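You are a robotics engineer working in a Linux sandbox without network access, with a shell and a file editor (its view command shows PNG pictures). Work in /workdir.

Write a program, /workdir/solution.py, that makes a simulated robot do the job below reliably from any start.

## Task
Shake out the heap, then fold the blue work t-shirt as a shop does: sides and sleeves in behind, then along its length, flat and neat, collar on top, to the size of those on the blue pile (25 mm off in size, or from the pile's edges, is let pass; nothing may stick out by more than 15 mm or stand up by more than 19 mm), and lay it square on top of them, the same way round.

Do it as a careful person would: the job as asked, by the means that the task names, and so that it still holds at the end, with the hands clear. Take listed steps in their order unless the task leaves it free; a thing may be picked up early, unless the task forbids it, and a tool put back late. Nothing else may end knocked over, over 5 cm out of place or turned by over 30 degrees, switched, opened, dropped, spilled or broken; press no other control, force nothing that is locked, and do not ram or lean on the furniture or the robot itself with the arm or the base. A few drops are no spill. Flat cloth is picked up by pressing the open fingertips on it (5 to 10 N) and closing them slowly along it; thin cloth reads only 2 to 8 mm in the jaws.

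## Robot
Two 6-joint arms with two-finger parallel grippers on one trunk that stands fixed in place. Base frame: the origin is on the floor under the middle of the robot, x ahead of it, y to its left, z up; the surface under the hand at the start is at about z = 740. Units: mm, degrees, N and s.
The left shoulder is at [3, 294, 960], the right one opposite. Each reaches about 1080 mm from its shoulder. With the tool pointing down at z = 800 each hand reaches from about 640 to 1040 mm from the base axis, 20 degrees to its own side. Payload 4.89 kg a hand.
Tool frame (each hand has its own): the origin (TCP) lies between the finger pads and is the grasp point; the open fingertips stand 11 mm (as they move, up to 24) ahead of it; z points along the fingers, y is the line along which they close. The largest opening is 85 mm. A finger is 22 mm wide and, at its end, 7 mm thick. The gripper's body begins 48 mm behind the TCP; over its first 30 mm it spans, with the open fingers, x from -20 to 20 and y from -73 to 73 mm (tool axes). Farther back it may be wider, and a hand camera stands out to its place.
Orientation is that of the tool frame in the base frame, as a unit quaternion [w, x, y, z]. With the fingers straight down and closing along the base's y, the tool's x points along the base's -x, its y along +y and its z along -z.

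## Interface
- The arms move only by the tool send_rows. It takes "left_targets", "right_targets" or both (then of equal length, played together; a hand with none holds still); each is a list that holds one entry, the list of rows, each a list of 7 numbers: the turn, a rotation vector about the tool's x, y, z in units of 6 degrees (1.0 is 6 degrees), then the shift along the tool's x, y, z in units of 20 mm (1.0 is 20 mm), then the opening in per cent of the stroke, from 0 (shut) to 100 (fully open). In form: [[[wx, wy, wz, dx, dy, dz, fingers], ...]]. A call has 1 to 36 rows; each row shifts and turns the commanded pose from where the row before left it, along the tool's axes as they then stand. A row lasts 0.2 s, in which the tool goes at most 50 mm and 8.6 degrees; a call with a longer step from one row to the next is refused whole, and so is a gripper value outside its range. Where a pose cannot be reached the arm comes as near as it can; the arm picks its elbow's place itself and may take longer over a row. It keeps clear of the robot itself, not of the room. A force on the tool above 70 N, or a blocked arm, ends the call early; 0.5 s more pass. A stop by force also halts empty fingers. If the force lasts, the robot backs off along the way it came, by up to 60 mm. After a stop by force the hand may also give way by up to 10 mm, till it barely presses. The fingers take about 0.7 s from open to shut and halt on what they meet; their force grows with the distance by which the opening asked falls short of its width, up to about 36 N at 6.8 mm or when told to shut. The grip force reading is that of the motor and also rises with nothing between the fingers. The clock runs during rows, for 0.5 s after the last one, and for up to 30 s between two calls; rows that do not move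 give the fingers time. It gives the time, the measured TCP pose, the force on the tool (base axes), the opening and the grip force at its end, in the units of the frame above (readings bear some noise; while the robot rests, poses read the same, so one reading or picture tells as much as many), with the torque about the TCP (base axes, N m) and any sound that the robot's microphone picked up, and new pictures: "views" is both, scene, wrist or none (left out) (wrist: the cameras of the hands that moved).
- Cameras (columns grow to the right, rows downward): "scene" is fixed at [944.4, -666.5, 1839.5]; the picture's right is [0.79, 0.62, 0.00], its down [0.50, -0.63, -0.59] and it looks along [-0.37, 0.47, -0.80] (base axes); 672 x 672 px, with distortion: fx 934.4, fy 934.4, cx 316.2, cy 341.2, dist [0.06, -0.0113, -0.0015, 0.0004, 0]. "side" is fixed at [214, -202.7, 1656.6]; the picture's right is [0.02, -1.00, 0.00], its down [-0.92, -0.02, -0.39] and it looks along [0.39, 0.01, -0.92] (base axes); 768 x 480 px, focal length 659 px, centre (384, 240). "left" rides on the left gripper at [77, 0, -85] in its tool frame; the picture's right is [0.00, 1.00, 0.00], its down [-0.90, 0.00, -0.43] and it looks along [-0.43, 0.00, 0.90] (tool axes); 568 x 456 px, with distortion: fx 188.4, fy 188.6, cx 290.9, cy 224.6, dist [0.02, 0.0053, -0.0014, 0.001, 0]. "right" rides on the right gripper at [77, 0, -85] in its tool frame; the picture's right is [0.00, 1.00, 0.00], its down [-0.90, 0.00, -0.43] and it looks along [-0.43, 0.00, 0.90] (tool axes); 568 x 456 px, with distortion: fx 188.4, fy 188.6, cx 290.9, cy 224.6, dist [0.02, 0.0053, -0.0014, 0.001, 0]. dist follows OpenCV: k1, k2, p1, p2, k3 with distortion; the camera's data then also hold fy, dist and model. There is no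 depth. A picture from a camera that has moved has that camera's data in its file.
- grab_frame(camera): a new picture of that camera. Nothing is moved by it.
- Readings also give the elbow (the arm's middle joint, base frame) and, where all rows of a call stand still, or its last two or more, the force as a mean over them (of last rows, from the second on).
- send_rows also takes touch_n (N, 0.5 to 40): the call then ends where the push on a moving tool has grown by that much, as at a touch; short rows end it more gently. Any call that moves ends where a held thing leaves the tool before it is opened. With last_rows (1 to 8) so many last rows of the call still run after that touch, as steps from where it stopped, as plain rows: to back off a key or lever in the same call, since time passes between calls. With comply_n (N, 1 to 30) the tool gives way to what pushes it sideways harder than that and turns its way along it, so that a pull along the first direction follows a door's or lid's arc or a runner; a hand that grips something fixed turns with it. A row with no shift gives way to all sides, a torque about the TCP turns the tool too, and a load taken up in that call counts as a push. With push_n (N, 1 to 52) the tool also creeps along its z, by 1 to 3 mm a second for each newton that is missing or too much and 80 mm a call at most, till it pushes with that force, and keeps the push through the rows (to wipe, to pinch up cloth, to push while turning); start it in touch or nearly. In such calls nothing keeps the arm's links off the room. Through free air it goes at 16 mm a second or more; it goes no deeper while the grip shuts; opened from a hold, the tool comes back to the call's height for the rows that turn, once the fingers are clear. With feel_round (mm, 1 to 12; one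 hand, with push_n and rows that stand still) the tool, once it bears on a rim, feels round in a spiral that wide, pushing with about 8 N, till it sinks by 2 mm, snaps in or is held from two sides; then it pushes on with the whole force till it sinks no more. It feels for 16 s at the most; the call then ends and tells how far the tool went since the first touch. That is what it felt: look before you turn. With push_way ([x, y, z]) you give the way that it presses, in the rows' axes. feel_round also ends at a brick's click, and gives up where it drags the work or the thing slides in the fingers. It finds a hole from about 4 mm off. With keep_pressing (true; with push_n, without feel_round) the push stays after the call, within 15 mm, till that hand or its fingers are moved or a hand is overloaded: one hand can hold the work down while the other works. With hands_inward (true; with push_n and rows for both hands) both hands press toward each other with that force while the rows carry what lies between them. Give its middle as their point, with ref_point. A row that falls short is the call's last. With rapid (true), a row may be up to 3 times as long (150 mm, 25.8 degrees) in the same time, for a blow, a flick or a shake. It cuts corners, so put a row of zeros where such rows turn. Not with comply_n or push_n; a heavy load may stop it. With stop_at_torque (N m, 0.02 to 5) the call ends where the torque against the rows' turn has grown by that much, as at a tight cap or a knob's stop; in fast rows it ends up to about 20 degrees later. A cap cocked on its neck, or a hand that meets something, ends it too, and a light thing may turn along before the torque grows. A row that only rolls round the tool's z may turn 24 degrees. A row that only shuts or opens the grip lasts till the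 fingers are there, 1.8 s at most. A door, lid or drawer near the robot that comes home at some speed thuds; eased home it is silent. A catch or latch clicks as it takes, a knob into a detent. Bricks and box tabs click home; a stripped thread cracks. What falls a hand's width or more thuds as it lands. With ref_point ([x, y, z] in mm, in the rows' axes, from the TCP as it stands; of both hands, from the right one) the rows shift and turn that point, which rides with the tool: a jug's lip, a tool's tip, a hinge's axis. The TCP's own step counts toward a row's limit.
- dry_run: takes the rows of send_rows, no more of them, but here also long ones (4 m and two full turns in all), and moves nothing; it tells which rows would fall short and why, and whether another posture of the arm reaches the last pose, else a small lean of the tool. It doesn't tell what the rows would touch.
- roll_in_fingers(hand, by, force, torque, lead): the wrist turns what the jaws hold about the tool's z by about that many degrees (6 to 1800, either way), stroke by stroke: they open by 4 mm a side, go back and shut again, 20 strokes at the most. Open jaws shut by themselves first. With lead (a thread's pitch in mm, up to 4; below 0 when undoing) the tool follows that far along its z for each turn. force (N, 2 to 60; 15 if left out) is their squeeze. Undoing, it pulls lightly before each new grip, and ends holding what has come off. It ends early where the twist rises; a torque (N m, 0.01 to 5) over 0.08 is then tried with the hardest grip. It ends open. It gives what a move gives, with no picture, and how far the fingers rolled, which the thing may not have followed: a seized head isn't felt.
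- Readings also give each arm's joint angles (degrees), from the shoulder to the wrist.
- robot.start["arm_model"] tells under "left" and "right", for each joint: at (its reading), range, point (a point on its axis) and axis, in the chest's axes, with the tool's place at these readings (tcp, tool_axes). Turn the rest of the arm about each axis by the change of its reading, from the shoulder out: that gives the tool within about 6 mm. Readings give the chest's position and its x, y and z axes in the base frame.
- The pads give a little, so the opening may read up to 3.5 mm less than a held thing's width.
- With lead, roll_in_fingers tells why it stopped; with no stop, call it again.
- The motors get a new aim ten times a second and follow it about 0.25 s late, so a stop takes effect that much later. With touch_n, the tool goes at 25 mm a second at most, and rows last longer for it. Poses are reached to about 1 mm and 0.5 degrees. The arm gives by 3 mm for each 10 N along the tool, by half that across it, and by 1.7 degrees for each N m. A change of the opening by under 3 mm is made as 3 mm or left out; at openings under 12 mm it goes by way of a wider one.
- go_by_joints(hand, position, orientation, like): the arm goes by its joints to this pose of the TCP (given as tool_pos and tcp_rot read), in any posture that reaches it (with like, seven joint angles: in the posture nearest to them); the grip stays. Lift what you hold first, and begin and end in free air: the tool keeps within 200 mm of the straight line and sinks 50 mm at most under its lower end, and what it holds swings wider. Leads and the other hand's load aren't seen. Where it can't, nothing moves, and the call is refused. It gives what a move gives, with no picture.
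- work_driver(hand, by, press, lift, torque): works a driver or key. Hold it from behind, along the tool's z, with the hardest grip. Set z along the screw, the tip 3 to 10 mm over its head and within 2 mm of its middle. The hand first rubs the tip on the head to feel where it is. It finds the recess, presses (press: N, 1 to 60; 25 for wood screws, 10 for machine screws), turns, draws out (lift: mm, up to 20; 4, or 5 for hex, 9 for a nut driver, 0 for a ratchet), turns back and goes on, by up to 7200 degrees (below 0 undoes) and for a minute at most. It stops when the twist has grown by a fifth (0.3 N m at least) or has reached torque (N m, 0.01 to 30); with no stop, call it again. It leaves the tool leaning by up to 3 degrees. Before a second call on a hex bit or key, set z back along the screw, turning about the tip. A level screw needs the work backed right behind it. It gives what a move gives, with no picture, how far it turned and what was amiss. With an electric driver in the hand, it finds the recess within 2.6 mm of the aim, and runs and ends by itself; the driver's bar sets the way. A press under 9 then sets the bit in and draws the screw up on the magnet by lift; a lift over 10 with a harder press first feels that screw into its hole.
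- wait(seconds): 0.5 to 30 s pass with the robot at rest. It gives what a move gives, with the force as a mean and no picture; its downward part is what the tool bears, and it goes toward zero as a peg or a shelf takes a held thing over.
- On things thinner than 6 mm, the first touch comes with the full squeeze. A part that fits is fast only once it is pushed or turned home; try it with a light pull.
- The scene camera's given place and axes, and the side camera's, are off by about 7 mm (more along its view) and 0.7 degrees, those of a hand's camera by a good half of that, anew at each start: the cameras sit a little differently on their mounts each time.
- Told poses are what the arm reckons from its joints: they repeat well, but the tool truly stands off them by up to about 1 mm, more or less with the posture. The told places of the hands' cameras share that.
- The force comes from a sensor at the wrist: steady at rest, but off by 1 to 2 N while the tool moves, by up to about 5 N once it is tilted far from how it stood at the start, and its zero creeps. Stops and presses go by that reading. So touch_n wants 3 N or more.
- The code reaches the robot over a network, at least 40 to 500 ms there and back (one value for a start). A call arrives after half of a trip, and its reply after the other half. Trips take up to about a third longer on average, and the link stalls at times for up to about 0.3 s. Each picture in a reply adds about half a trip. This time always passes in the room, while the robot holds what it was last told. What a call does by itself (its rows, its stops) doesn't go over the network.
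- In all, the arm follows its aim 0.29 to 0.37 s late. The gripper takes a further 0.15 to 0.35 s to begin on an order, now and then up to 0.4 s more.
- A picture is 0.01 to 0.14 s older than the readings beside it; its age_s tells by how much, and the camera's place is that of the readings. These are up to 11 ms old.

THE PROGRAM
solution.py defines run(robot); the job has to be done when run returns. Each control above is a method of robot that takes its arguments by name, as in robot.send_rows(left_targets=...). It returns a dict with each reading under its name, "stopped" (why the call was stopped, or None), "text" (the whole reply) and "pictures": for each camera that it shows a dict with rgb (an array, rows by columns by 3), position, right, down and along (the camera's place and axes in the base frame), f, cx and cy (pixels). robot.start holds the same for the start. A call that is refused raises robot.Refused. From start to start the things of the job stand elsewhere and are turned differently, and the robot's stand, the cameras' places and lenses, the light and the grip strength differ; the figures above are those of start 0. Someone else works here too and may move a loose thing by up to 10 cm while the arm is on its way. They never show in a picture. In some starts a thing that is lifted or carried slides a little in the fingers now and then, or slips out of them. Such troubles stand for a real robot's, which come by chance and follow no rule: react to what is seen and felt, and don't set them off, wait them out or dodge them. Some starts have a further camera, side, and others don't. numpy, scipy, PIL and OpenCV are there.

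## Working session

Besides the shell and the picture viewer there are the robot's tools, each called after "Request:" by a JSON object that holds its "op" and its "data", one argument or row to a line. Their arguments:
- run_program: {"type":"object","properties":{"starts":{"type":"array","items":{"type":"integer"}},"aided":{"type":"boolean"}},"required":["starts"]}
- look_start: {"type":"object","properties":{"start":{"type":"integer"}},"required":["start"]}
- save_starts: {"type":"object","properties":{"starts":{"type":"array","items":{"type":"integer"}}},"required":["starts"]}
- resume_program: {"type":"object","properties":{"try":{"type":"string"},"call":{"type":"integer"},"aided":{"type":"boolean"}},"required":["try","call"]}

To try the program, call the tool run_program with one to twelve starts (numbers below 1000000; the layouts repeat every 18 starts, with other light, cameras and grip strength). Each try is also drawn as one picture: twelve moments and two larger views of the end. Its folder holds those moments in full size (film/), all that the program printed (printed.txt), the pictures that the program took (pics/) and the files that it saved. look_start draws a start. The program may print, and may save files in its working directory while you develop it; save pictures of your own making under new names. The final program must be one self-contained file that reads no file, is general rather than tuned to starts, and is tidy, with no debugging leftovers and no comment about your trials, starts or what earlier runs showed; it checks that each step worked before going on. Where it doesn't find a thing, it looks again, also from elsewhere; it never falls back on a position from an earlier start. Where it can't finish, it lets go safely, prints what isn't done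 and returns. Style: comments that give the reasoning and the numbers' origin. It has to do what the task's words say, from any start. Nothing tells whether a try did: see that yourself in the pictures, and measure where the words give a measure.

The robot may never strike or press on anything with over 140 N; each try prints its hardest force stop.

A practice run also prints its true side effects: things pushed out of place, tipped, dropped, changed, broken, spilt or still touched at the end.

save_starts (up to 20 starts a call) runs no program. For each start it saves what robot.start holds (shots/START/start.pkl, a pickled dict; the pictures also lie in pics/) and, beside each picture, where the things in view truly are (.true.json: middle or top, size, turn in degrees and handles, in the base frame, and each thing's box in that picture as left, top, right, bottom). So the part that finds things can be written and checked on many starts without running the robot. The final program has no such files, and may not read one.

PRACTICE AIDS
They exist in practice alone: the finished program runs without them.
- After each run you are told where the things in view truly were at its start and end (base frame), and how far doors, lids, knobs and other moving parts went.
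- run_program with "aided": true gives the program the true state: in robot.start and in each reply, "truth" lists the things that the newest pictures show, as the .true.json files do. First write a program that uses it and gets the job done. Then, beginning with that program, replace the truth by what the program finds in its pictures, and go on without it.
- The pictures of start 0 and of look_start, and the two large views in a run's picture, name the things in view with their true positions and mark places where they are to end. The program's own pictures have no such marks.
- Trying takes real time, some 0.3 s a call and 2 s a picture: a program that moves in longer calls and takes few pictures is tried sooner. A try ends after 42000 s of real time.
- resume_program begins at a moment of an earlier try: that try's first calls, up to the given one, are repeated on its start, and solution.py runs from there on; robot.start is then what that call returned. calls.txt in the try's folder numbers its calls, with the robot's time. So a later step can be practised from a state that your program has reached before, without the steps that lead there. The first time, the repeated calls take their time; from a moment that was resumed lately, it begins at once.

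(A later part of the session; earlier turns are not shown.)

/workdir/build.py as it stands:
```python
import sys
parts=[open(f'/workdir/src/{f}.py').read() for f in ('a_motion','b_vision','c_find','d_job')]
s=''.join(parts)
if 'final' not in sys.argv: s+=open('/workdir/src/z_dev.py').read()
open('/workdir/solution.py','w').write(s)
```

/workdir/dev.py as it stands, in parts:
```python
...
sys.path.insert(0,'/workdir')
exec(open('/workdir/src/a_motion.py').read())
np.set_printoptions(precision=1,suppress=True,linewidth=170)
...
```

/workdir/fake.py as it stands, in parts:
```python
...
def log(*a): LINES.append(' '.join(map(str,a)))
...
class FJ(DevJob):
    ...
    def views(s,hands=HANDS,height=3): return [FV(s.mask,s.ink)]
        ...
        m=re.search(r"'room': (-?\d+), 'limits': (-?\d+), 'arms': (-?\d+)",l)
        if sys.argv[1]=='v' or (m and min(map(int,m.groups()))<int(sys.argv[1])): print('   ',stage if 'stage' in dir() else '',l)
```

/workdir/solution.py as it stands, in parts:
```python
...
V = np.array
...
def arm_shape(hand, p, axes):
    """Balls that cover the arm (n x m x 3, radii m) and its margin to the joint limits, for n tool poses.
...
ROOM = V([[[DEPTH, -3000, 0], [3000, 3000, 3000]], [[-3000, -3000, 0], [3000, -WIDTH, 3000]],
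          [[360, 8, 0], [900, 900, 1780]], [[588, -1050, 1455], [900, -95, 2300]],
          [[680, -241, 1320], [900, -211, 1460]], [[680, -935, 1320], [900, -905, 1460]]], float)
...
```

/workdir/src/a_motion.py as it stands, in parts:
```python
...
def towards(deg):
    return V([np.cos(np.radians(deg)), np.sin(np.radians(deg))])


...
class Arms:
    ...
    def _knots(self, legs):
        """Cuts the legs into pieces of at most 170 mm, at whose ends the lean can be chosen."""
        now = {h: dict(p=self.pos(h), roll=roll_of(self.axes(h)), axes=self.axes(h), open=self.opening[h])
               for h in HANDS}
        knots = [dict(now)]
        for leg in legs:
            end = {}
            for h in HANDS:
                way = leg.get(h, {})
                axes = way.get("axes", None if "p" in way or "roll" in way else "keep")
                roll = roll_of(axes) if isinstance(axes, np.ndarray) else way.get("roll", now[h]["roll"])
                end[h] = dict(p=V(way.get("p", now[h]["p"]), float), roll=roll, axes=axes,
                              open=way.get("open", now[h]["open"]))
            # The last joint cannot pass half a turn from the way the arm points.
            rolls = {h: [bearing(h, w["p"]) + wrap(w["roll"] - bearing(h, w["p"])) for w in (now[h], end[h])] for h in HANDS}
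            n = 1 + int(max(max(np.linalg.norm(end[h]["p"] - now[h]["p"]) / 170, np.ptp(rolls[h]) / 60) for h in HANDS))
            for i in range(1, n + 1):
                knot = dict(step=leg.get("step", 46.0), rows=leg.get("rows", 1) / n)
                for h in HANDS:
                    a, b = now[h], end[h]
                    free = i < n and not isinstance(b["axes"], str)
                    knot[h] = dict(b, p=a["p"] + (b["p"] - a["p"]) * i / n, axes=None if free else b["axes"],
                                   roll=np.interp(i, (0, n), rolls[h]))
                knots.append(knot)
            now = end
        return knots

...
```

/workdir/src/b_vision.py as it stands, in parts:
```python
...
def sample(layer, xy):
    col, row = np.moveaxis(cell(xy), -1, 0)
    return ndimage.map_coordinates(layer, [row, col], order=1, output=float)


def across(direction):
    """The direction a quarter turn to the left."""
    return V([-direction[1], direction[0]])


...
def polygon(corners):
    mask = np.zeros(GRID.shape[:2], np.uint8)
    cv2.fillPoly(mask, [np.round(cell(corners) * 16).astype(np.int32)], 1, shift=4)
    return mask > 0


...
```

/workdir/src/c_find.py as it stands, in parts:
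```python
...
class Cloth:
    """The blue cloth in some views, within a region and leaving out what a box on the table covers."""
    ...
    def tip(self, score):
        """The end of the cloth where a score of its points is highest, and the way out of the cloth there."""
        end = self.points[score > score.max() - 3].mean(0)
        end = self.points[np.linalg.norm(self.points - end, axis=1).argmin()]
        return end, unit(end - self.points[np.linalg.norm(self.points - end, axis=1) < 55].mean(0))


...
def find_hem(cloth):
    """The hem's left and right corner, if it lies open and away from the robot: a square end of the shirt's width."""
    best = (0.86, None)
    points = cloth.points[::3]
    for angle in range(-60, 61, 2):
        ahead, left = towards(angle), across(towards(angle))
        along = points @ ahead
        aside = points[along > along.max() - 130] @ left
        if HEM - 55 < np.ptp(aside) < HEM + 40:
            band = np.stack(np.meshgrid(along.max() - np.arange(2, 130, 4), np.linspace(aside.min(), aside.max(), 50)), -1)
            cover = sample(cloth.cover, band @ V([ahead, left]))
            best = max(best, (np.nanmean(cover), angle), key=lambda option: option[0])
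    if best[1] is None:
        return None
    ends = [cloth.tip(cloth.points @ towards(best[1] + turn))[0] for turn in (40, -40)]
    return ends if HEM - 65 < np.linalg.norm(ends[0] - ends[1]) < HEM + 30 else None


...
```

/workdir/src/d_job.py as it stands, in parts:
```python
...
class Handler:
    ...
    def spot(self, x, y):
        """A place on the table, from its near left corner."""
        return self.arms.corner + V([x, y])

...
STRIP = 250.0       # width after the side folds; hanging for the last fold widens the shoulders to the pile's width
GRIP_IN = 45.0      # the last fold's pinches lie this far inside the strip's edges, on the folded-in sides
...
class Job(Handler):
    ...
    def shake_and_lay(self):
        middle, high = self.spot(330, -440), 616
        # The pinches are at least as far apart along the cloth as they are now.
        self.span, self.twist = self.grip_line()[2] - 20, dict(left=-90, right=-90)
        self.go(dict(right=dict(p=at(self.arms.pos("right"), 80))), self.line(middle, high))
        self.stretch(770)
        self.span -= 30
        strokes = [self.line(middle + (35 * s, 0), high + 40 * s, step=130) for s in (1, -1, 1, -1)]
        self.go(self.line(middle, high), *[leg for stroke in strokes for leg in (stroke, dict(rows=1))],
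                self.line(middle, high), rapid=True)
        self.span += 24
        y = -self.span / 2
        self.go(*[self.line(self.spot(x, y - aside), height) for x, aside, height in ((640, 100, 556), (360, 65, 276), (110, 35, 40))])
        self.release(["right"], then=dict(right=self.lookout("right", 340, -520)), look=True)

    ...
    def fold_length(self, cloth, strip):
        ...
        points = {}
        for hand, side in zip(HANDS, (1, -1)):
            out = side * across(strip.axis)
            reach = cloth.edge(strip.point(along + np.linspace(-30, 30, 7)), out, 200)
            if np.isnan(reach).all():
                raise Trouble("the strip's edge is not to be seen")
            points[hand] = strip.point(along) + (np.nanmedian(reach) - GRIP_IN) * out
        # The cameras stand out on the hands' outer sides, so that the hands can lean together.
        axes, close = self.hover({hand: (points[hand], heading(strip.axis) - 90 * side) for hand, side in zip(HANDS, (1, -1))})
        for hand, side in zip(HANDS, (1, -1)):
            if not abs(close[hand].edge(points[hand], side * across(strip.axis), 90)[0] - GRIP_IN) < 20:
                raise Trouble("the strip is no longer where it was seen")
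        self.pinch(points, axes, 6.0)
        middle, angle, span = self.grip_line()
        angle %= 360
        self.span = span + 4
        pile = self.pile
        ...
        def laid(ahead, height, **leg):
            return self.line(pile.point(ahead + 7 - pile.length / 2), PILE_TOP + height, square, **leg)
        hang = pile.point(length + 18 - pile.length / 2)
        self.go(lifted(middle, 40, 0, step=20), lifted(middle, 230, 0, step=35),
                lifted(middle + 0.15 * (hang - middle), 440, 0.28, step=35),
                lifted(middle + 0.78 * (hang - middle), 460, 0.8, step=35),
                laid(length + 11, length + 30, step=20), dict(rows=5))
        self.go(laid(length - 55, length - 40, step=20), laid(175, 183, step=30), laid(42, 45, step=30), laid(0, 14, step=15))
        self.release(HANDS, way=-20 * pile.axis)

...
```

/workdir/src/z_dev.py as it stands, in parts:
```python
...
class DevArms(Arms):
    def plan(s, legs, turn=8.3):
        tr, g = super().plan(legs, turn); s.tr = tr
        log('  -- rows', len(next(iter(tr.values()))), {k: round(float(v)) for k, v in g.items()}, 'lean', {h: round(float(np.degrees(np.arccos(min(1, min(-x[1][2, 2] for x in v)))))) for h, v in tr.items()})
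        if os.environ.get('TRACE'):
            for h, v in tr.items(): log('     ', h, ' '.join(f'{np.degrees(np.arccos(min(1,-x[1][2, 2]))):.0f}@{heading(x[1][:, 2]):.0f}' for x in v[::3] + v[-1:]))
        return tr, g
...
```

View /workdir/start0/pics/000_scene.png

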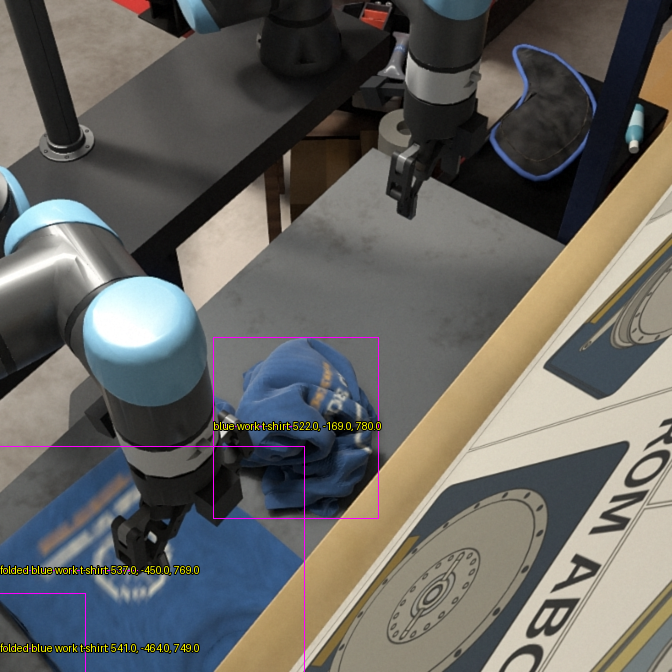

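```bash
cd /workdir && python - <<'E'
import re
s=open('src/z_dev.py').read()
s=s.replace("""        if os.environ.get('TRACE'):
""","""        if g['room'] < 25:
            for h, v in tr.items():
                b, r, _ = arm_shape(h, V([x[0] for x in v]), V([x[1] for x in v])); q = b - V([*s.corner, 0.])
                d = V([np.linalg.norm(np.maximum(np.maximum(lo - q, q - hi), 0), axis=2) - r for lo, hi in ROOM]); k, i, j = np.unravel_index(d.argmin(), d.shape)
                if d.min() < 25: log('     NEAR', h, 'back right rack shelf brL brR'.split()[k], 'row', i, 'ball', j, round(d.min()), q[i, j])
        if os.environ.get('TRACE'):
""")
open('src/z_dev.py','w').write(s)
s=open('fake.py').read()
s=s.replace("if sys.argv[1]=='v' or (m","if sys.argv[1]=='v' or 'NEAR' in l or (m")
open('fake.py','w').write(s)
E
python build.py && python fake.py 20 0 3 9 2 12| tail -40; grep -n "640\|556\|stretch\|770" runs/008_start3/solution.py | head -20; tail -60 runs/008_start3/solution.py
```

```text
TROUBLE no way that is clear of the furniture
0 clock 30.2 flat [  45. -350.] -10
    shake_and_lay   -- rows 3 {'room': 15, 'limits': 50, 'arms': 466} lean {'left': 12, 'right': 0}
    shake_and_lay      NEAR left rack row 2 ball 25 15 [ 318.9    1.1 1426.7]
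    shake_and_lay   -- rows 27 {'room': -9, 'limits': 46, 'arms': 363} lean {'left': 60, 'right': 48}
    shake_and_lay      NEAR left rack row 5 ball 13 -9 [ 329.6  -19.2 1446.2]
3 clock 128.9 flat [  15. -350.] -10
    shake_and_lay   -- rows 3 {'room': 15, 'limits': 62, 'arms': 465} lean {'left': 12, 'right': 12}
    shake_and_lay      NEAR left rack row 2 ball 25 15 [ 318.9    1.1 1426.7]
    shake_and_lay   -- rows 28 {'room': 16, 'limits': 55, 'arms': 366} lean {'left': 60, 'right': 48}
    shake_and_lay      NEAR left rack row 6 ball 13 16 [ 328.2  -49.3 1454.5]
TROUBLE no way that is clear of the furniture
9 clock 27.8 flat [  30. -350.] -10
    shake_and_lay   -- rows 3 {'room': -17, 'limits': 53, 'arms': 462} lean {'left': 12, 'right': 12}
    shake_and_lay      NEAR left rack row 2 ball 18 -17 [ 330.     0.3 1616.2]
2 clock 130.1 flat [  90. -360.] -5
    shake_and_lay   -- rows 3 {'room': 8, 'limits': 95, 'arms': 462} lean {'left': 0, 'right': 0}
    shake_and_lay      NEAR left rack row 2 ball 25 8 [ 330.  -10. 1435.]
TROUBLE no way that is clear of the furniture
12 clock 27.4 flat [  60. -350.] -10
    shake_and_lay   -- rows 3 {'room': -17, 'limits': 78, 'arms': 473} lean {'left': 12, 'right': 0}
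    shake_and_lay      NEAR left rack row 2 ball 18 -17 [ 330.     0.3 1616.2]
22:    A.move(dict(right=dict(p=at(g,100))),dict(left=P(330,130,640,roll=0),right=P(330,770,640,roll=0)))
23:    A.move(dict(left=P(330,80,640),right=P(330,820,640),rows=6),touch_n=3,look=True); A.frame('side')
25:    A.move(dict(left=P(640,60,580),right=P(640,60+w,580)),dict(left=P(360,40,300),right=P(360,40+w,300)),dict(left=P(120,20,70,axes=posture()),right=P(120,20+w,70,axes=posture())),dict(left=P(80,20,30,axes=posture()),right=P(80,20+w,70,axes=posture())),look=True); A.frame('side')
import sys; sys.path.insert(0,'/workdir')
from dev import *
def run(robot):
    A=Dev(robot); print('start',time.strftime('%T')); fake=A.fake
    t=A.shirt(); c=V(t['centre']); tip=V(t['own_corners'][2])
    A.corner=X0,YL=TABLES[{540:4,557:3,492:2,704:1,522:0,612:7}[int(c[0])]]
    T=lambda x,y,z: V([X0+x,YL-y,740.+z])
    P=lambda *a,**k: dict(p=T(*a),**k)
    d=unit((c-tip)[:2]); g=tip[:2]+d*18
    pinch(A,dict(left=(g,heading(d))),pre=[dict(right=P(330,900,400,open=38))])
    A.move(dict(left=dict(p=at(g,150))),dict(left=P(400,540,790,roll=0)),dict(left={},rows=2),
         dict(left=P(360,480,690)),dict(left=P(150,60,330),right=P(330,520,300,axes=posture())),look=True)
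    t=A.shirt(); tip=V(t['own_corners'][0]) if not fake else T(400,500,0); d=unit((A.pos('left')-tip)[:2]); g=tip[:2]+d*18
    pinch(A,dict(right=(g,heading(d))),look=True)
    A.move(dict(right=dict(p=at(g,100))),dict(left=P(330,130,560,roll=0),right=P(330,820,560,roll=0)))
    A.move(dict(left=P(330,100,560),right=P(330,850,560),rows=6),touch_n=3,look=True); A.frame('side')
    w=A.pos('left')[1]-A.pos('right')[1]-10
    A.move(dict(left=P(560,100,500),right=P(560,100+w,500)),dict(left=P(320,30,280),right=P(320,30+w,280)),dict(left=P(70,0,70),right=P(70,w,70)),
         dict(right=dict(open=50),rows=3),dict(right=P(330,520,450,axes=posture(),open=38)),look=True); A.frame('side')
    t=A.shirt(); tip=V(t['own_corners'][3]) if not fake else T(500,450,0); d=unit((V(t['centre'])-tip)[:2]); g=tip[:2]+d*18
    pinch(A,dict(right=(g,heading(d))),look=True)
    A.move(dict(right=dict(p=at(g,100))),dict(left=P(330,130,640,roll=0),right=P(330,770,640,roll=0)))
    A.move(dict(left=P(330,80,640),right=P(330,820,640),rows=6),touch_n=3,look=True); A.frame('side')
    w=A.pos('left')[1]-A.pos('right')[1]-6
    A.move(dict(left=P(640,60,580),right=P(640,60+w,580)),dict(left=P(360,40,300),right=P(360,40+w,300)),dict(left=P(120,20,70,axes=posture()),right=P(120,20+w,70,axes=posture())),dict(left=P(80,20,30,axes=posture()),right=P(80,20+w,70,axes=posture())),look=True); A.frame('side')
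    A.move(dict(left=dict(open=50),right=dict(open=50),rows=3),dict(left=P(250,150,500,axes=posture()),right=P(250,650,500,axes=posture())),look=True); A.frame('side')
    print('end',time.strftime('%T'))
```

```bash
cd /workdir && python - <<'E'
s=open('src/d_job.py').read()
s=s.replace("middle, high = self.spot(330, -440), 616","middle, high = self.spot(320, -485), 616")
s=s.replace("((640, 100, 556), (360, 65, 276), (110, 35, 40))","((590, 135, 556), (320, 85, 276), (85, 45, 40))")
open('src/d_job.py','w').write(s)
E
python build.py && python fake.py 20 0 5 7 9 12 15| tail -40; TRACE=1 python fake.py v 16 | grep fold_length | grep -v "real\|err" | cut -c1-200
```

```text
0 clock 152.9 flat [  45. -350.] -10
    shake_and_lay      NEAR left rack row 11 ball 13 23 [ 334.9  -61.  1378. ]
    shake_and_lay      NEAR left rack row 11 ball 13 23 [ 334.9  -61.  1378. ]
5 clock 129.5 flat [  15. -360.] -5
    shake_and_lay      NEAR left rack row 11 ball 13 25 [ 333.3  -61.6 1377.5]
    lay_flat   -- rows 24 {'room': 7, 'limits': 52, 'arms': 288} lean {'left': 24, 'right': 0}
    lay_flat      NEAR left rack row 15 ball 13 7 [ 335.9  -43.8 1196.4]
7 clock 153.7 flat [  45. -350.] -10
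    shake_and_lay      NEAR left rack row 11 ball 13 25 [ 332.7  -61.8 1377.3]
    shake_and_lay      NEAR left rack row 11 ball 13 25 [ 332.7  -61.8 1377.3]
    fold_length   -- rows 41 {'room': 38, 'limits': -169, 'arms': 47} lean {'left': 84, 'right': 12}
    fold_length   -- rows 25 {'room': 41, 'limits': -142, 'arms': 47} lean {'left': 82, 'right': 12}
9 clock 129.7 flat [  30. -350.] -10
    shake_and_lay   -- rows 3 {'room': 18, 'limits': 61, 'arms': 462} lean {'left': 12, 'right': 0}
    shake_and_lay      NEAR left rack row 2 ball 19 18 [ 320.   -41.6 1630.9]
    lay_flat   -- rows 8 {'room': 65, 'limits': 13, 'arms': 309} lean {'left': 12, 'right': 0}
12 clock 154.7 flat [  60. -350.] -10
    shake_and_lay   -- rows 3 {'room': 18, 'limits': 71, 'arms': 481} lean {'left': 12, 'right': 0}
    shake_and_lay      NEAR left rack row 2 ball 19 18 [ 320.   -41.6 1630.9]
    shake_and_lay   -- rows 25 {'room': 9, 'limits': 37, 'arms': 348} lean {'left': 48, 'right': 36}
    shake_and_lay      NEAR left rack row 11 ball 13 9 [ 340.5  -47.2 1380.7]
    shake_and_lay   -- rows 3 {'room': 18, 'limits': 74, 'arms': 483} lean {'left': 12, 'right': 0}
    shake_and_lay      NEAR left rack row 2 ball 19 18 [ 320.   -41.6 1630.9]
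    shake_and_lay   -- rows 25 {'room': 9, 'limits': 36, 'arms': 358} lean {'left': 48, 'right': 36}
    shake_and_lay      NEAR left rack row 11 ball 13 9 [ 340.5  -47.2 1380.7]
    lay_flat      NEAR left rack row 15 ball 9 20 [ 331.9  -51.8 1161.1]
    lay_flat      NEAR left rack row 0 ball 9 20 [ 334.5  -52.9 1140.5]
    fold_sides   -- rows 16 {'room': 103, 'limits': 126, 'arms': 5} lean {'left': 8, 'right': 8}
    fold_sides   -- rows 4 {'room': 73, 'limits': 137, 'arms': 11} lean {'left': 6, 'right': 0}
    fold_length   -- rows 41 {'room': 81, 'limits': 18, 'arms': 45} lean {'left': 84, 'right': 24}
    fold_length   -- rows 27 {'room': 28, 'limits': -28, 'arms': 44} lean {'left': 79, 'right': 84}
    fold_length   -- rows 9 {'room': 28, 'limits': 17, 'arms': 6} lean {'left': 24, 'right': 72}
    fold_length   -- rows 20 {'room': 89, 'limits': -11, 'arms': -70} lean {'left': 22, 'right': 65}
15 clock 153.3 flat [  30. -350.] -10
    shake_and_lay   -- rows 3 {'room': 18, 'limits': 62, 'arms': 462} lean {'left': 12, 'right': 0}
    shake_and_lay      NEAR left rack row 2 ball 19 18 [ 320.   -41.6 1630.9]
    shake_and_lay   -- rows 3 {'room': 18, 'limits': 63, 'arms': 462} lean {'left': 12, 'right': 0}
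    shake_and_lay      NEAR left rack row 2 ball 19 18 [ 320.   -41.6 1630.9]
    lay_flat   -- rows 8 {'room': 63, 'limits': 10, 'arms': 355} lean {'left': 12, 'right': 0}
```

```bash
cd /workdir && sed -i 's/heading(strip.axis) - 90 \* side) for hand, side in zip(HANDS, (1, -1))})/heading(strip.axis) - 90) for hand in HANDS})/' src/d_job.py && python build.py && for i in 16 12; do TRACE=1 python fake.py v $i | grep fold_length | grep -v "real\|err" | cut -c1-200; done
```

```text
    fold_length ===== fold_length 00:43:21
    fold_length HOVER {'left': (array([  92.5, -411. ]), 0), 'right': (array([ 254.5, -411. ]), 0)}
    fold_length   -- rows 16 {'room': 159, 'limits': 137, 'arms': 34} lean {'left': 7, 'right': 7}
    fold_length       left 7@0 0@0 0@0 0@0 2@0 6@0 6@0
    fold_length       right 7@0 0@-0 0@0 0@0 2@180 6@180 6@180
    fold_length PINCH {'left': (array([  92.5, -411. ]), 0), 'right': (array([ 254.5, -411. ]), 0)}
    fold_length   -- rows 4 {'room': 77, 'limits': 140, 'arms': 41} lean {'left': 6, 'right': 6}
    fold_length       left 6@-0 6@0 6@0
    fold_length       right 6@-180 6@180 6@180
    fold_length   -- send {'push_n': 7}
    fold_length   -- rows 40 {'room': 81, 'limits': 18, 'arms': 43} lean {'left': 84, 'right': 12}
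    fold_length       left 3@0 0@0 0@0 0@0 0@0 0@0 9@-43 18@-54 30@-59 48@-60 63@-58 79@-59 84@-60 84@-60 84@-60
    fold_length       right 9@-180 12@-180 12@-180 12@-180 12@-180 12@-180 3@174 0@0 0@0 0@0 0@0 0@0 0@0 0@0 0@0
    fold_length   -- rows 26 {'room': 28, 'limits': 17, 'arms': 44} lean {'left': 79, 'right': 84}
    fold_length       left 79@-60 65@-60 54@-60 45@-60 36@-60 27@-73 24@-88 24@-100 24@-100 24@-100
    fold_length       right 2@-0 10@-0 18@13 27@20 36@20 54@20 69@11 84@0 75@-0 72@-0
    fold_length   -- rows 9 {'room': 28, 'limits': 17, 'arms': 6} lean {'left': 24, 'right': 72}
    fold_length       left 24@-100 24@-100 24@-100 24@-100
    fold_length       right 72@-0 72@-0 72@-0 72@-0
    fold_length   -- rows 21 {'room': 141, 'limits': 10, 'arms': -54} lean {'left': 22, 'right': 65}
    fold_length       left 22@-101 18@-108 14@-121 8@-132 0@0 0@0 3@-6 10@0
    fold_length       right 65@-1 45@-9 29@-31 20@-56 12@-45 12@-45 11@-32 10@0
    fold_length   -- rows 14 {'room': 126, 'limits': 76, 'arms': 304} lean {'left': 12, 'right': 55}
    fold_length       left 10@0 12@0 12@0 11@0 10@0 10@-0
    fold_length       right 10@-12 12@-45 21@-73 35@-82 50@-88 55@-90
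```

```bash
cd /workdir && sed -i 's/self.release(HANDS, way=-20 \* pile.axis)/self.release(HANDS, way=-20 * pile.axis, then=dict(left=self.lookout("left", 219, -250)))/' src/d_job.py && python build.py && python fake.py v 16 | grep -v "real\|err" | cut -c1-200 | tail -50
```

```text
TROUBLE no way that is clear of the furniture
16 clock 53.6 flat [  60. -360.] -5
       -- rows 6 {'room': 123, 'limits': 153, 'arms': 308} lean {'left': 10, 'right': 10}
    spread ===== spread 00:44:53
    spread HOVER {'left': (array([ 149., -538.]), 270)}
    spread   -- rows 12 {'room': 178, 'limits': 202, 'arms': 186} lean {'left': 7}
    spread PINCH {'left': (array([ 157.9, -534.5]), -68)}
    spread   -- rows 4 {'room': 74, 'limits': 198, 'arms': 197} lean {'left': 0}
    spread   -- send {'push_n': 7}
    spread   -- rows 41 {'room': 117, 'limits': 65, 'arms': 183} lean {'left': 60, 'right': 12}
    spread LOOSE 0 35264.0 None
    spread HOVER {'right': (array([ 462. , -435.4]), 64)}
    spread   -- rows 12 {'room': 178, 'limits': 210, 'arms': 368} lean {'right': 8}
    spread PINCH {'right': (array([ 467.4, -432.6]), 42)}
    spread   -- rows 4 {'room': 74, 'limits': 210, 'arms': 370} lean {'right': 0}
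    spread   -- send {'push_n': 7}
    shake_and_lay ===== shake_and_lay 00:44:53
    shake_and_lay   -- rows 18 {'room': 71, 'limits': 54, 'arms': 365} lean {'left': 0, 'right': 0}
    shake_and_lay   -- rows 3 {'room': 48, 'limits': 70, 'arms': 466} lean {'left': 0, 'right': 0}
    shake_and_lay   -- rows 11 {'room': 70, 'limits': 51, 'arms': 456} lean {'left': 12, 'right': 12}
    shake_and_lay   -- rows 25 {'room': 30, 'limits': 40, 'arms': 368} lean {'left': 36, 'right': 36}
    shake_and_lay   -- rows 20 {'room': 110, 'limits': 50, 'arms': 445} lean {'right': 12}
    shake_and_lay LOOSE 0 177480.0 None
    shake_and_lay HOVER {'right': (array([ 499.9, -469.4]), 65)}
    shake_and_lay   -- rows 12 {'room': 153, 'limits': 210, 'arms': 427} lean {'right': 8}
    shake_and_lay PINCH {'right': (array([ 499.9, -469.4]), 43)}
    shake_and_lay   -- rows 4 {'room': 74, 'limits': 210, 'arms': 427} lean {'right': 0}
    shake_and_lay   -- send {'push_n': 7}
    shake_and_lay ===== shake_and_lay 00:44:54
    shake_and_lay   -- rows 18 {'room': 70, 'limits': 40, 'arms': 420} lean {'left': 12, 'right': 0}
    shake_and_lay   -- rows 3 {'room': 48, 'limits': 73, 'arms': 468} lean {'left': 0, 'right': 0}
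    shake_and_lay   -- rows 11 {'room': 71, 'limits': 53, 'arms': 455} lean {'left': 12, 'right': 12}
    shake_and_lay   -- rows 25 {'room': 2, 'limits': 40, 'arms': 380} lean {'left': 36, 'right': 36}
    shake_and_lay      NEAR left rack row 5 ball 13 2 [ 340.1  -40.2 1504. ]
    shake_and_lay TROUBLE no way that is clear of the furniture
```

```bash
cd /workdir && python - <<'E'
s=open('src/d_job.py').read()
s=s.replace("((590, 135, 556), (320, 85, 276), (85, 45, 40))","((590, 190, 556), (320, 145, 276), (85, 100, 40))")
s=s.replace("self.spot(320, -485), 616","self.spot(310, -500), 616")
open('src/d_job.py','w').write(s)
s=open('src/a_motion.py').read()
s=s.replace("at most 170 mm","at most 140 mm").replace("/ 170, np.ptp","/ 140, np.ptp")
open('src/a_motion.py','w').write(s)
E
python build.py && python fake.py 15 | cut -c1-150
```

```text
0 clock 152.7 flat [  45. -350.] -10
1 clock 127.9 flat [  15. -350.] -10
    shake_and_lay      NEAR right right row 2 ball 13 19 [   99.3 -1073.   1573.4]
2 clock 130.5 flat [  90. -360.] -5
3 clock 127.9 flat [  15. -350.] -10
4 clock 128.7 flat [  30. -350.] -10
    lay_flat      NEAR left rack row 12 ball 13 21 [ 309.8  -42.2 1305.1]
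5 clock 129.1 flat [  15. -360.] -5
6 clock 127.7 flat [  15. -350.] -10
    spread   -- rows 12 {'room': 178, 'limits': 9, 'arms': 377} lean {'right': 12}
    spread   -- rows 4 {'room': 75, 'limits': 13, 'arms': 381} lean {'right': 6}
    shake_and_lay      NEAR right right row 2 ball 13 20 [   98.6 -1072.3  1573.6]
7 clock 153.7 flat [  45. -350.] -10
    fold_length   -- rows 41 {'room': 39, 'limits': -169, 'arms': 47} lean {'left': 84, 'right': 12}
    fold_length   -- rows 25 {'room': 43, 'limits': -142, 'arms': 47} lean {'left': 82, 'right': 12}
8 clock 152.3 flat [   0. -350.] -10
9 clock 129.5 flat [  30. -350.] -10
    lay_flat      NEAR left rack row 12 ball 13 21 [ 309.9  -42.2 1305.1]
    lay_flat   -- rows 8 {'room': 65, 'limits': 13, 'arms': 309} lean {'left': 12, 'right': 0}
10 clock 127.3 flat [   0. -350.] -10
11 clock 155.7 flat [  60. -350.] -10
12 clock 154.3 flat [  60. -350.] -10
    lay_flat      NEAR left rack row 14 ball 9 20 [ 331.9  -51.8 1161.1]
    lay_flat      NEAR left rack row 0 ball 9 20 [ 334.5  -52.9 1140.5]
    fold_sides   -- rows 15 {'room': 103, 'limits': 126, 'arms': 5} lean {'left': 7, 'right': 7}
    fold_sides   -- rows 4 {'room': 73, 'limits': 137, 'arms': 11} lean {'left': 6, 'right': 0}
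    fold_length   -- rows 24 {'room': 28, 'limits': 17, 'arms': 6} lean {'left': 24, 'right': 72}
13 clock 128.1 flat [  15. -350.] -10
14 clock 153.3 flat [  60. -360.] -5
15 clock 153.5 flat [  30. -350.] -10
    lay_flat   -- rows 8 {'room': 63, 'limits': 10, 'arms': 355} lean {'left': 12, 'right': 0}
16 clock 153.9 flat [  60. -360.] -5
    fold_length      NEAR right right row 24 ball 19 18 [ -163.6 -1077.5   933.5]
    fold_length   -- rows 27 {'room': 17, 'limits': 20, 'arms': -19} lean {'left': 12, 'right': 60}
    fold_length      NEAR right right row 6 ball 19 17 [ -183.6 -1078.6   973.5]
    fold_length      NEAR right right row 0 ball 19 25 [ -152.2 -1071.3  1090.7]
17 clock 152.3 flat [   0. -350.] -10
    shake_and_lay      NEAR right right row 2 ball 13 18 [   99.8 -1073.5  1573.3]
    shake_and_lay      NEAR right right row 2 ball 13 18 [   99.8 -1073.5  1573.3]
    lay_flat   -- rows 15 {'room': 27, 'limits': 12, 'arms': 346} lean {'left': 12, 'right': 12}
    fold_sides   -- rows 15 {'room': 121, 'limits': 9, 'arms': 142} lean {'left': 7, 'right': 24}
```

```bash
cd /workdir && python fake.py v 0 | grep "LOOSE\|OVERV\|=====" | cut -c1-200; cat > /tmp/h.py <<'E'
import sys; sys.argv=['x','0','0']
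exec(open('/workdir/fake.py').read())
j.mask=polygon(V([j.spot(*q) for q in ((110,-140),(580,-140),(580,-615),(110,-615))])); j.ink=j.ink&False
cloth=Cloth(j.views(),j.table,j.pile)
points = cloth.points[::3]
for angle in range(-6, 7, 2):
        ahead, left = towards(angle), across(towards(angle))
        along = points @ ahead
        aside = points[along > along.max() - 130] @ left
        band = np.stack(np.meshgrid(along.max() - np.arange(2, 130, 4), np.linspace(aside.min(), aside.max(), 50)), -1)
        print(angle,np.ptp(aside),np.nanmean(sample(cloth.cover, band @ V([ahead, left]))))
print([cloth.tip(cloth.points @ towards(turn))[0]-j.arms.corner for turn in (40, -40)], find_hem(cloth))
E
python /tmp/h.py
```

```text
    spread ===== spread 00:46:22
    spread LOOSE 0 35264.0 None
    shake_and_lay ===== shake_and_lay 00:46:23
    shake_and_lay LOOSE 0 169312.0 None
    shake_and_lay ===== shake_and_lay 00:46:23
    shake_and_lay LOOSE 0 224608.0 [array([852., 194.]), array([ 852., -272.])]
    lay_flat ===== lay_flat 00:46:23
    fold_sides ===== fold_sides 00:46:24
    fold_length ===== fold_length 00:46:24
0 clock 152.7 flat [  45. -350.] -10
-6 484.5739647762859 0.7912689702660037
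-4 481.63467551491647 0.853834150447784
-2 478.10858859156656 0.9168508958520826
0 474.0 1.0
2 478.10858859156656 0.9168508958520823
4 481.63467551491647 0.8538341504477839
6 484.5739647762859 0.7912689702660038
[array([ 578., -144.]), array([ 578., -610.])] [array([852., 194.]), array([ 852., -272.])]
```

```bash
cd /workdir && python fake.py v 1 | grep "LOOSE\|OVERV\|=====" | cut -c1-200
```

```text
    spread ===== spread 00:46:36
    spread LOOSE 0 35264.0 None
    shake_and_lay ===== shake_and_lay 00:46:36
    shake_and_lay LOOSE 0 176628.0 [array([890.,  66.]), array([ 494., -154.])]
    lay_flat ===== lay_flat 00:46:36
    fold_sides ===== fold_sides 00:46:37
    fold_length ===== fold_length 00:46:37
```

```bash
cd /workdir && sed -i 's/for angle in range(-60, 61, 2):/for angle in range(-40, 41, 2):/' src/c_find.py && cat > src/variants.py <<'E'
globals().update({0: dict(GRIP_IN=30.), 1: dict(GRIP_IN=45.), 2: dict(GRIP_IN=30., STRIP=262.), 3: dict(GRIP_IN=45., STRIP=238.), 12: dict(GRIP_IN=45.), 17: dict(GRIP_IN=30.)}.get(start, {}))
E
python build.py && python fake.py 10 1
```

```text
1 clock 152.1 flat [  15. -350.] -10
    shake_and_lay      NEAR right right row 2 ball 13 19 [   99.3 -1073.   1573.4]
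    shake_and_lay      NEAR right right row 2 ball 13 19 [   99.3 -1073.   1573.4]
```

Request:
{"op": "run_program", "data": {
  "starts": [0,1,2,3,12,17],
  "aided": true
}}

```text
start 0: the program ran to its end; ended at 209 s after 50 calls; force stops 0; side effects: none; picture: runs/019_start0/film.png
truly, at the start (base frame, mm): blue work t-shirt middle [522.0, -169.0, 780.0], its own corners (two of the hem, then the upper outer ends) [[414.0, -121.0, 742.0], [540.0, -155.0, 741.0], [390.0, -234.0, 741.0], [477.0, -79.0, 741.0]], the middle of its top edge [639.0, -238.0, 745.0], 13% lying open; folded blue work t-shirt middle [537.0, -450.0, 769.0], turned -95.0 degrees; folded blue work t-shirt middle [541.0, -464.0, 749.0], turned -98.0 degrees
truly, at the end (base frame, mm): blue work t-shirt middle [533.0, -455.0, 792.0], its own corners (two of the hem, then the upper outer ends) [[664.0, -309.0, 746.0], [580.0, -615.0, 747.0], [623.0, -530.0, 790.0], [646.0, -405.0, 780.0]], the middle of its top edge [716.0, -477.0, 781.0], 33% lying open; folded blue work t-shirt middle [537.0, -450.0, 769.0], turned -96.0 degrees; folded blue work t-shirt middle [541.0, -464.0, 749.0], turned -98.0 degrees
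['spread', 'shake_an', 'shake_an', 'lay_flat', 'fold_sid', 'fold_len']

start 1: the program ran to its end; ended at 176 s after 42 calls; force stops 0; side effects: none; picture: runs/019_start1/film.png
truly, at the start (base frame, mm): blue work t-shirt middle [704.0, 53.0, 780.0], its own corners (two of the hem, then the upper outer ends) [[587.0, 36.0, 742.0], [711.0, 74.0, 742.0], [628.0, -72.0, 741.0], [617.0, 105.0, 741.0]], the middle of its top edge [840.0, 58.0, 745.0], 13% lying open; folded blue work t-shirt middle [619.0, -309.0, 769.0], turned -92.0 degrees; folded blue work t-shirt middle [625.0, -320.0, 749.0], turned -94.0 degrees
truly, at the end (base frame, mm): blue work t-shirt middle [599.0, -309.0, 794.0], its own corners (two of the hem, then the upper outer ends) [[736.0, -238.0, 786.0], [706.0, -415.0, 784.0], [685.0, -384.0, 787.0], [680.0, -297.0, 796.0]], the middle of its top edge [783.0, -328.0, 781.0], 30% lying open; folded blue work t-shirt middle [619.0, -309.0, 769.0], turned -92.0 degrees; folded blue work t-shirt middle [625.0, -320.0, 749.0], turned -94.0 degrees
['spread', 'shake_an', 'lay_flat', 'fold_sid', 'fold_len']

start 2: the program ran to its end; ended at 160 s after 43 calls; force stops 0; side effects: none; picture: runs/019_start2/film.png
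truly, at the start (base frame, mm): blue work t-shirt middle [492.0, 78.0, 780.0], its own corners (two of the hem, then the upper outer ends) [[373.0, 85.0, 742.0], [503.0, 97.0, 742.0], [391.0, -29.0, 741.0], [418.0, 146.0, 741.0]], the middle of its top edge [625.0, 54.0, 745.0], 13% lying open; folded blue work t-shirt middle [409.0, -303.0, 769.0], turned -94.0 degrees; folded blue work t-shirt middle [414.0, -316.0, 749.0], turned -96.0 degrees
truly, at the end (base frame, mm): blue work t-shirt middle [384.0, -319.0, 790.0], its own corners (two of the hem, then the upper outer ends) [[526.0, -251.0, 784.0], [485.0, -465.0, 762.0], [484.0, -335.0, 784.0], [481.0, -346.0, 795.0]], the middle of its top edge [558.0, -343.0, 781.0], 30% lying open; folded blue work t-shirt middle [409.0, -303.0, 769.0], turned -94.0 degrees; folded blue work t-shirt middle [414.0, -316.0, 749.0], turned -96.0 degrees
['spread', 'shake_an', 'lay_flat', 'fold_sid', 'fold_len']

start 3: the program ran to its end; ended at 194 s after 52 calls; force stops 0; side effects: none; picture: runs/019_start3/film.png
truly, at the start (base frame, mm): blue work t-shirt middle [557.0, 41.0, 780.0], its own corners (two of the hem, then the upper outer ends) [[440.0, 61.0, 742.0], [570.0, 59.0, 742.0], [445.0, -54.0, 741.0], [490.0, 117.0, 741.0]], the middle of its top edge [687.0, 3.0, 745.0], 13% lying open; folded blue work t-shirt middle [555.0, -354.0, 769.0], turned -89.0 degrees; folded blue work t-shirt middle [561.0, -361.0, 749.0], turned -92.0 degrees
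truly, at the end (base frame, mm): blue work t-shirt middle [545.0, -352.0, 795.0], its own corners (two of the hem, then the upper outer ends) [[650.0, -225.0, 785.0], [658.0, -454.0, 788.0], [639.0, -335.0, 785.0], [672.0, -286.0, 780.0]], the middle of its top edge [721.0, -392.0, 781.0], 29% lying open; folded blue work t-shirt middle [555.0, -354.0, 769.0], turned -89.0 degrees; folded blue work t-shirt middle [561.0, -361.0, 749.0], turned -92.0 degrees
['spread', 'shake_an', 'shake_an', 'lay_flat', 'fold_sid', 'fold_len']

start 12: the program ran to its end; ended at 249 s after 64 calls; force stops 0; side effects: none; picture: runs/019_start12/film.png
truly, at the start (base frame, mm): blue work t-shirt middle [471.0, -233.0, 780.0], its own corners (two of the hem, then the upper outer ends) [[359.0, -273.0, 742.0], [474.0, -211.0, 742.0], [420.0, -371.0, 741.0], [376.0, -199.0, 741.0]], the middle of its top edge [603.0, -202.0, 745.0], 13% lying open; folded blue work t-shirt middle [446.0, -572.0, 769.0], turned -87.0 degrees; folded blue work t-shirt middle [451.0, -578.0, 749.0], turned -90.0 degrees
truly, at the end (base frame, mm): blue work t-shirt middle [587.0, -101.0, 745.0], its own corners (two of the hem, then the upper outer ends) [[910.0, -366.0, 751.0], [951.0, 83.0, 756.0], [476.0, 145.0, 749.0], [429.0, -326.0, 741.0]], the middle of its top edge [278.0, -73.0, 742.0], 92% lying open; folded blue work t-shirt middle [446.0, -572.0, 769.0], turned -87.0 degrees; folded blue work t-shirt middle [451.0, -578.0, 749.0], turned -90.0 degrees
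Trying again: the shirt's edge is not where it was seen.
Trying again: the shirt's edge is not where it was seen.
Trying again: stopped in row 13 (left hand): the arm was blocked (arm near the other arm); the commanded pose is now the measured one.
Trying again: the shirt's edge is not where it was seen.
Trying again: the shirt's edge is not where it was seen.
Trying again: the shirt's edge is not where it was seen.
Trying again: the shirt's edge is not where it was seen.
Trying again: the shirt's edge is not where it was seen.
Trying again: the shirt's edge is not where it was seen.
Trying again: the shirt's edge is not where it was seen.
['spread', 'shake_an', 'shake_an', 'lay_flat', 'fold_sid', 'put_down', 'fold_sid', 'put_down', 'fold_sid', 'put_down', 'fold_sid', 'put_down', 'fold_sid', 'put_down', 'fold_sid', 'put_down', 'fold_sid', 'put_down', 'fold_sid', 'put_down', 'fold_sid', 'put_down', 'fold_sid', 'put_down']

start 17: the program ran to its end; ended at 163 s after 42 calls; force stops 0; side effects: none; picture: runs/019_start17/film.png
truly, at the start (base frame, mm): blue work t-shirt middle [664.0, 1.0, 780.0], its own corners (two of the hem, then the upper outer ends) [[557.0, 53.0, 742.0], [681.0, 14.0, 742.0], [529.0, -59.0, 741.0], [621.0, 93.0, 741.0]], the middle of its top edge [778.0, -72.0, 745.0], 13% lying open; folded blue work t-shirt middle [627.0, -258.0, 769.0], turned -99.0 degrees; folded blue work t-shirt middle [630.0, -268.0, 749.0], turned -102.0 degrees
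truly, at the end (base frame, mm): blue work t-shirt middle [615.0, -255.0, 792.0], its own corners (two of the hem, then the upper outer ends) [[755.0, -194.0, 785.0], [715.0, -384.0, 781.0], [726.0, -297.0, 787.0], [708.0, -275.0, 799.0]], the middle of its top edge [790.0, -289.0, 781.0], 31% lying open; folded blue work t-shirt middle [627.0, -258.0, 769.0], turned -99.0 degrees; folded blue work t-shirt middle [630.0, -268.0, 749.0], turned -102.0 degrees
['spread', 'shake_an', 'lay_flat', 'fold_sid', 'fold_len']
```

View /workdir/runs/019_start1/film.png

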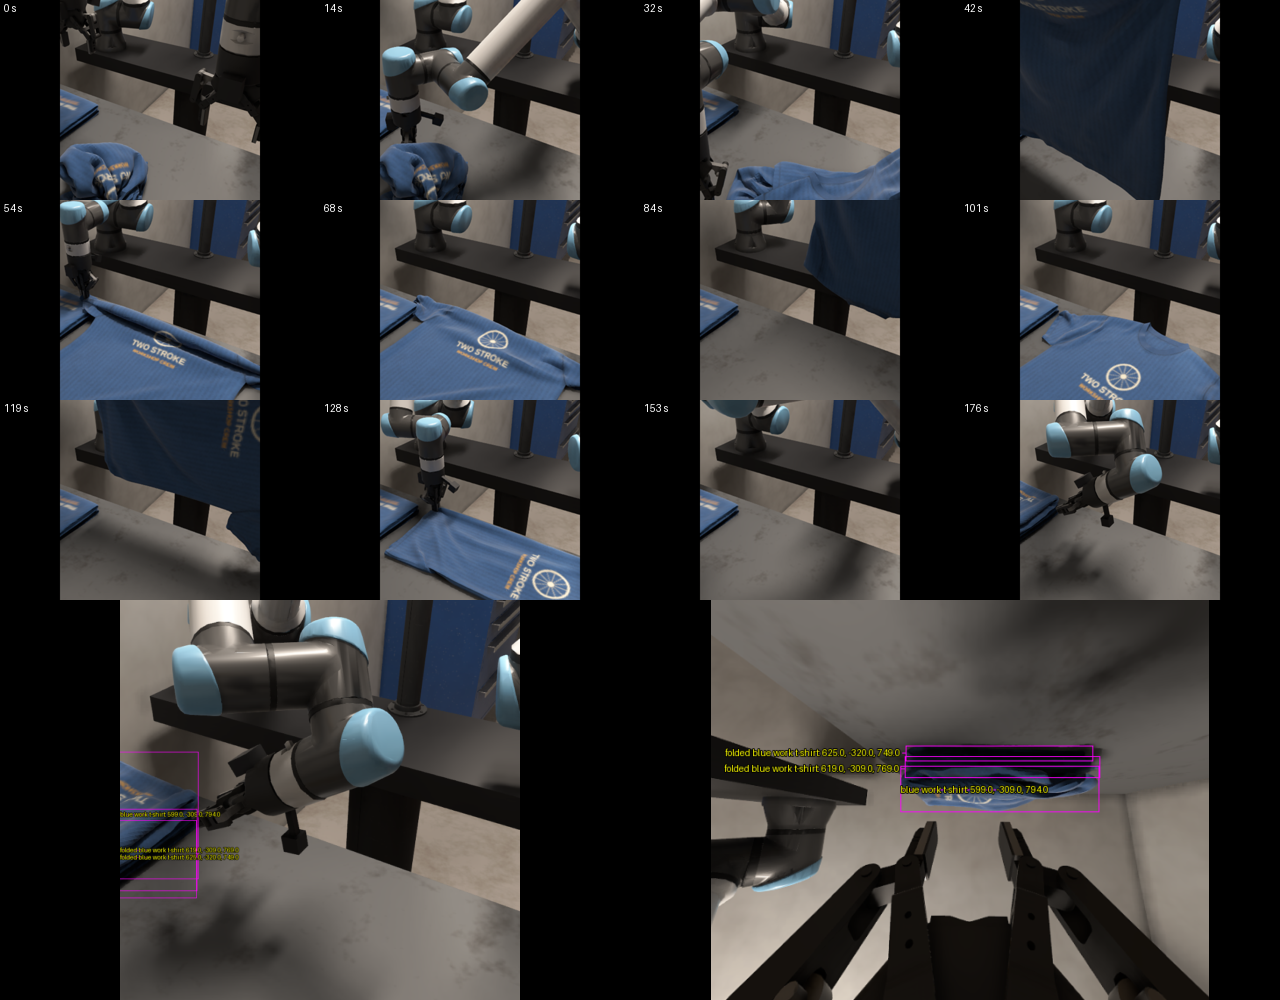

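```bash
cd /workdir && ls runs/019_start1 runs/019_start1/pics | head -90; cat mont.py; cat v/o.py; cat vt.py
```

```text
runs/019_start1:
calls.txt
film
film.png
log.txt
look01_over.png
look02_loose.png
look03_loose.png
look04_over.png
look05_over.png
look06_over.png
pics
printed.txt
solution.py
state01_over.pkl
state02_loose.pkl
state03_loose.pkl
state04_over.pkl
state05_over.pkl
state06_end.pkl
state06_over.pkl
state06_side.pkl

runs/019_start1/pics:
000_left.json
000_left.png
000_right.json
000_right.png
000_scene.json
000_scene.png
000_side.json
000_side.png
001_left.json
001_left.png
001_right.json
001_right.png
002_left.json
002_left.png
002_right.json
002_right.png
004_left.json
004_left.png
010_left.json
010_left.png
010_right.json
010_right.png
011_right.json
011_right.png
022_right.json
022_right.png
025_left.json
025_left.png
025_right.json
025_right.png
027_left.json
027_left.png
027_right.json
027_right.png
037_left.json
037_left.png
037_right.json
037_right.png
039_left.json
039_left.png
039_right.json
039_right.png
049_left.json
049_left.png
049_right.json
049_right.png
050_left.json
050_left.png
050_right.json
050_right.png
060_left.json
060_left.png
060_right.json
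060_right.png
061_left.json
061_left.png
061_right.json
061_right.png
import sys,cv2,numpy as np
def mont(imgs,cols,w,labels=None,h=None):
    out=[]
    if h is None: h=max(int(i.shape[0]*w/i.shape[1]) for i in imgs)
    for k,i in enumerate(imgs):
        s=min(w/i.shape[1],h/i.shape[0])
        r=cv2.resize(i,(int(i.shape[1]*s),int(i.shape[0]*s)),interpolation=cv2.INTER_AREA)
        c=np.zeros((h,w,3),np.uint8); c[:r.shape[0],:r.shape[1]]=r
        if labels: cv2.putText(c,str(labels[k]),(4,16),0,0.5,(0,255,255),1)
        out.append(c)
    while len(out)%cols: out.append(np.zeros_like(out[0]))
    return np.vstack([np.hstack(out[i:i+cols]) for i in range(0,len(out),cols)])
if __name__=='__main__':
    o,cols,w=sys.argv[1],int(sys.argv[2]),int(sys.argv[3])
    fs=sys.argv[4:]
    cv2.imwrite(o,mont([cv2.imread(f) for f in fs],cols,w,['/'.join(f.split('/')[-3:])[-32:] for f in fs]))
import sys; sys.path.insert(0,'/workdir')
from geo import *; from mont import mont
out=sys.argv[1]; x0,x1,y0,y1=map(int,sys.argv[2].split(',')); s=float(sys.argv[3]); cols=int(sys.argv[4]); fs=sys.argv[5:]
ims=[grid(ortho(load(f),float(__import__("os").environ.get("Z",744)),x0,x1,y0,y1,s),x0,x1,y0,y1,s)[...,::-1] for f in fs]
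cv2.imwrite(out,mont(ims,cols,ims[0].shape[1],[f[-18:] for f in fs]))
import sys,pickle,json,glob
sys.path.insert(0,'/workdir')
for f in ('a_motion','b_vision','c_find'): exec(open(f'/workdir/src/{f}.py').read())
from mont import mont
import geo
np.set_printoptions(precision=1,suppress=True,linewidth=170)
class R: pass
def arms_of(state):
    r=R(); r.start=state; return Arms(r)
def show(im):
    im=np.asarray(im)
    if im.ndim==2: im=np.dstack([im*255.]*3)
    return np.ascontiguousarray(np.clip(im,0,255).astype(np.uint8)[::-1,::-1,::-1])
def dot(im,xy,c=(255,255,0),r=3): cv2.circle(im,tuple(int(round(v)) for v in cell(xy)),r,c,-1)
def line(im,pts,c=(255,255,0),closed=True): cv2.polylines(im,[np.round(cell(V(pts))).astype(np.int32)],closed,c,1)
def survey(i,n): return arms_of(pickle.load(open(glob.glob(f'/workdir/runs/01[78]_start{i}/{n}.pkl')[0],'rb')))
def crop(im,lo,hi):
    (c0,r0),(c1,r1)=cell(lo).astype(int),cell(hi).astype(int); return im[max(r0,0):r1,max(c0,0):c1]
def from_pics(prefix,op=48):
    import os
    st={'pictures':{}}
    M=V([[0,1,0],[-.9,0,-.43],[-.43,0,.9]])
    for h in HANDS:
        f=f'/workdir/runs/{prefix}_{h}.png'
        if os.path.exists(f):
            c=geo.load(f); st['pictures'][h]=c
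            ax=Rotation.from_matrix(V([c['right'],c['down'],c['along']]).T@M)
            st[h+'_tool_pos']=V(c['position'])-ax.as_matrix()@V([77,0,-85]); st[h+'_tcp_rot']=np.roll(ax.as_quat(),1)
        else: st[h+'_tool_pos']=V([380,500,810.]); st[h+'_tcp_rot']=[0,0,1,0]
        st[h+'_gripper_width']=op
    return arms_of(st)
```

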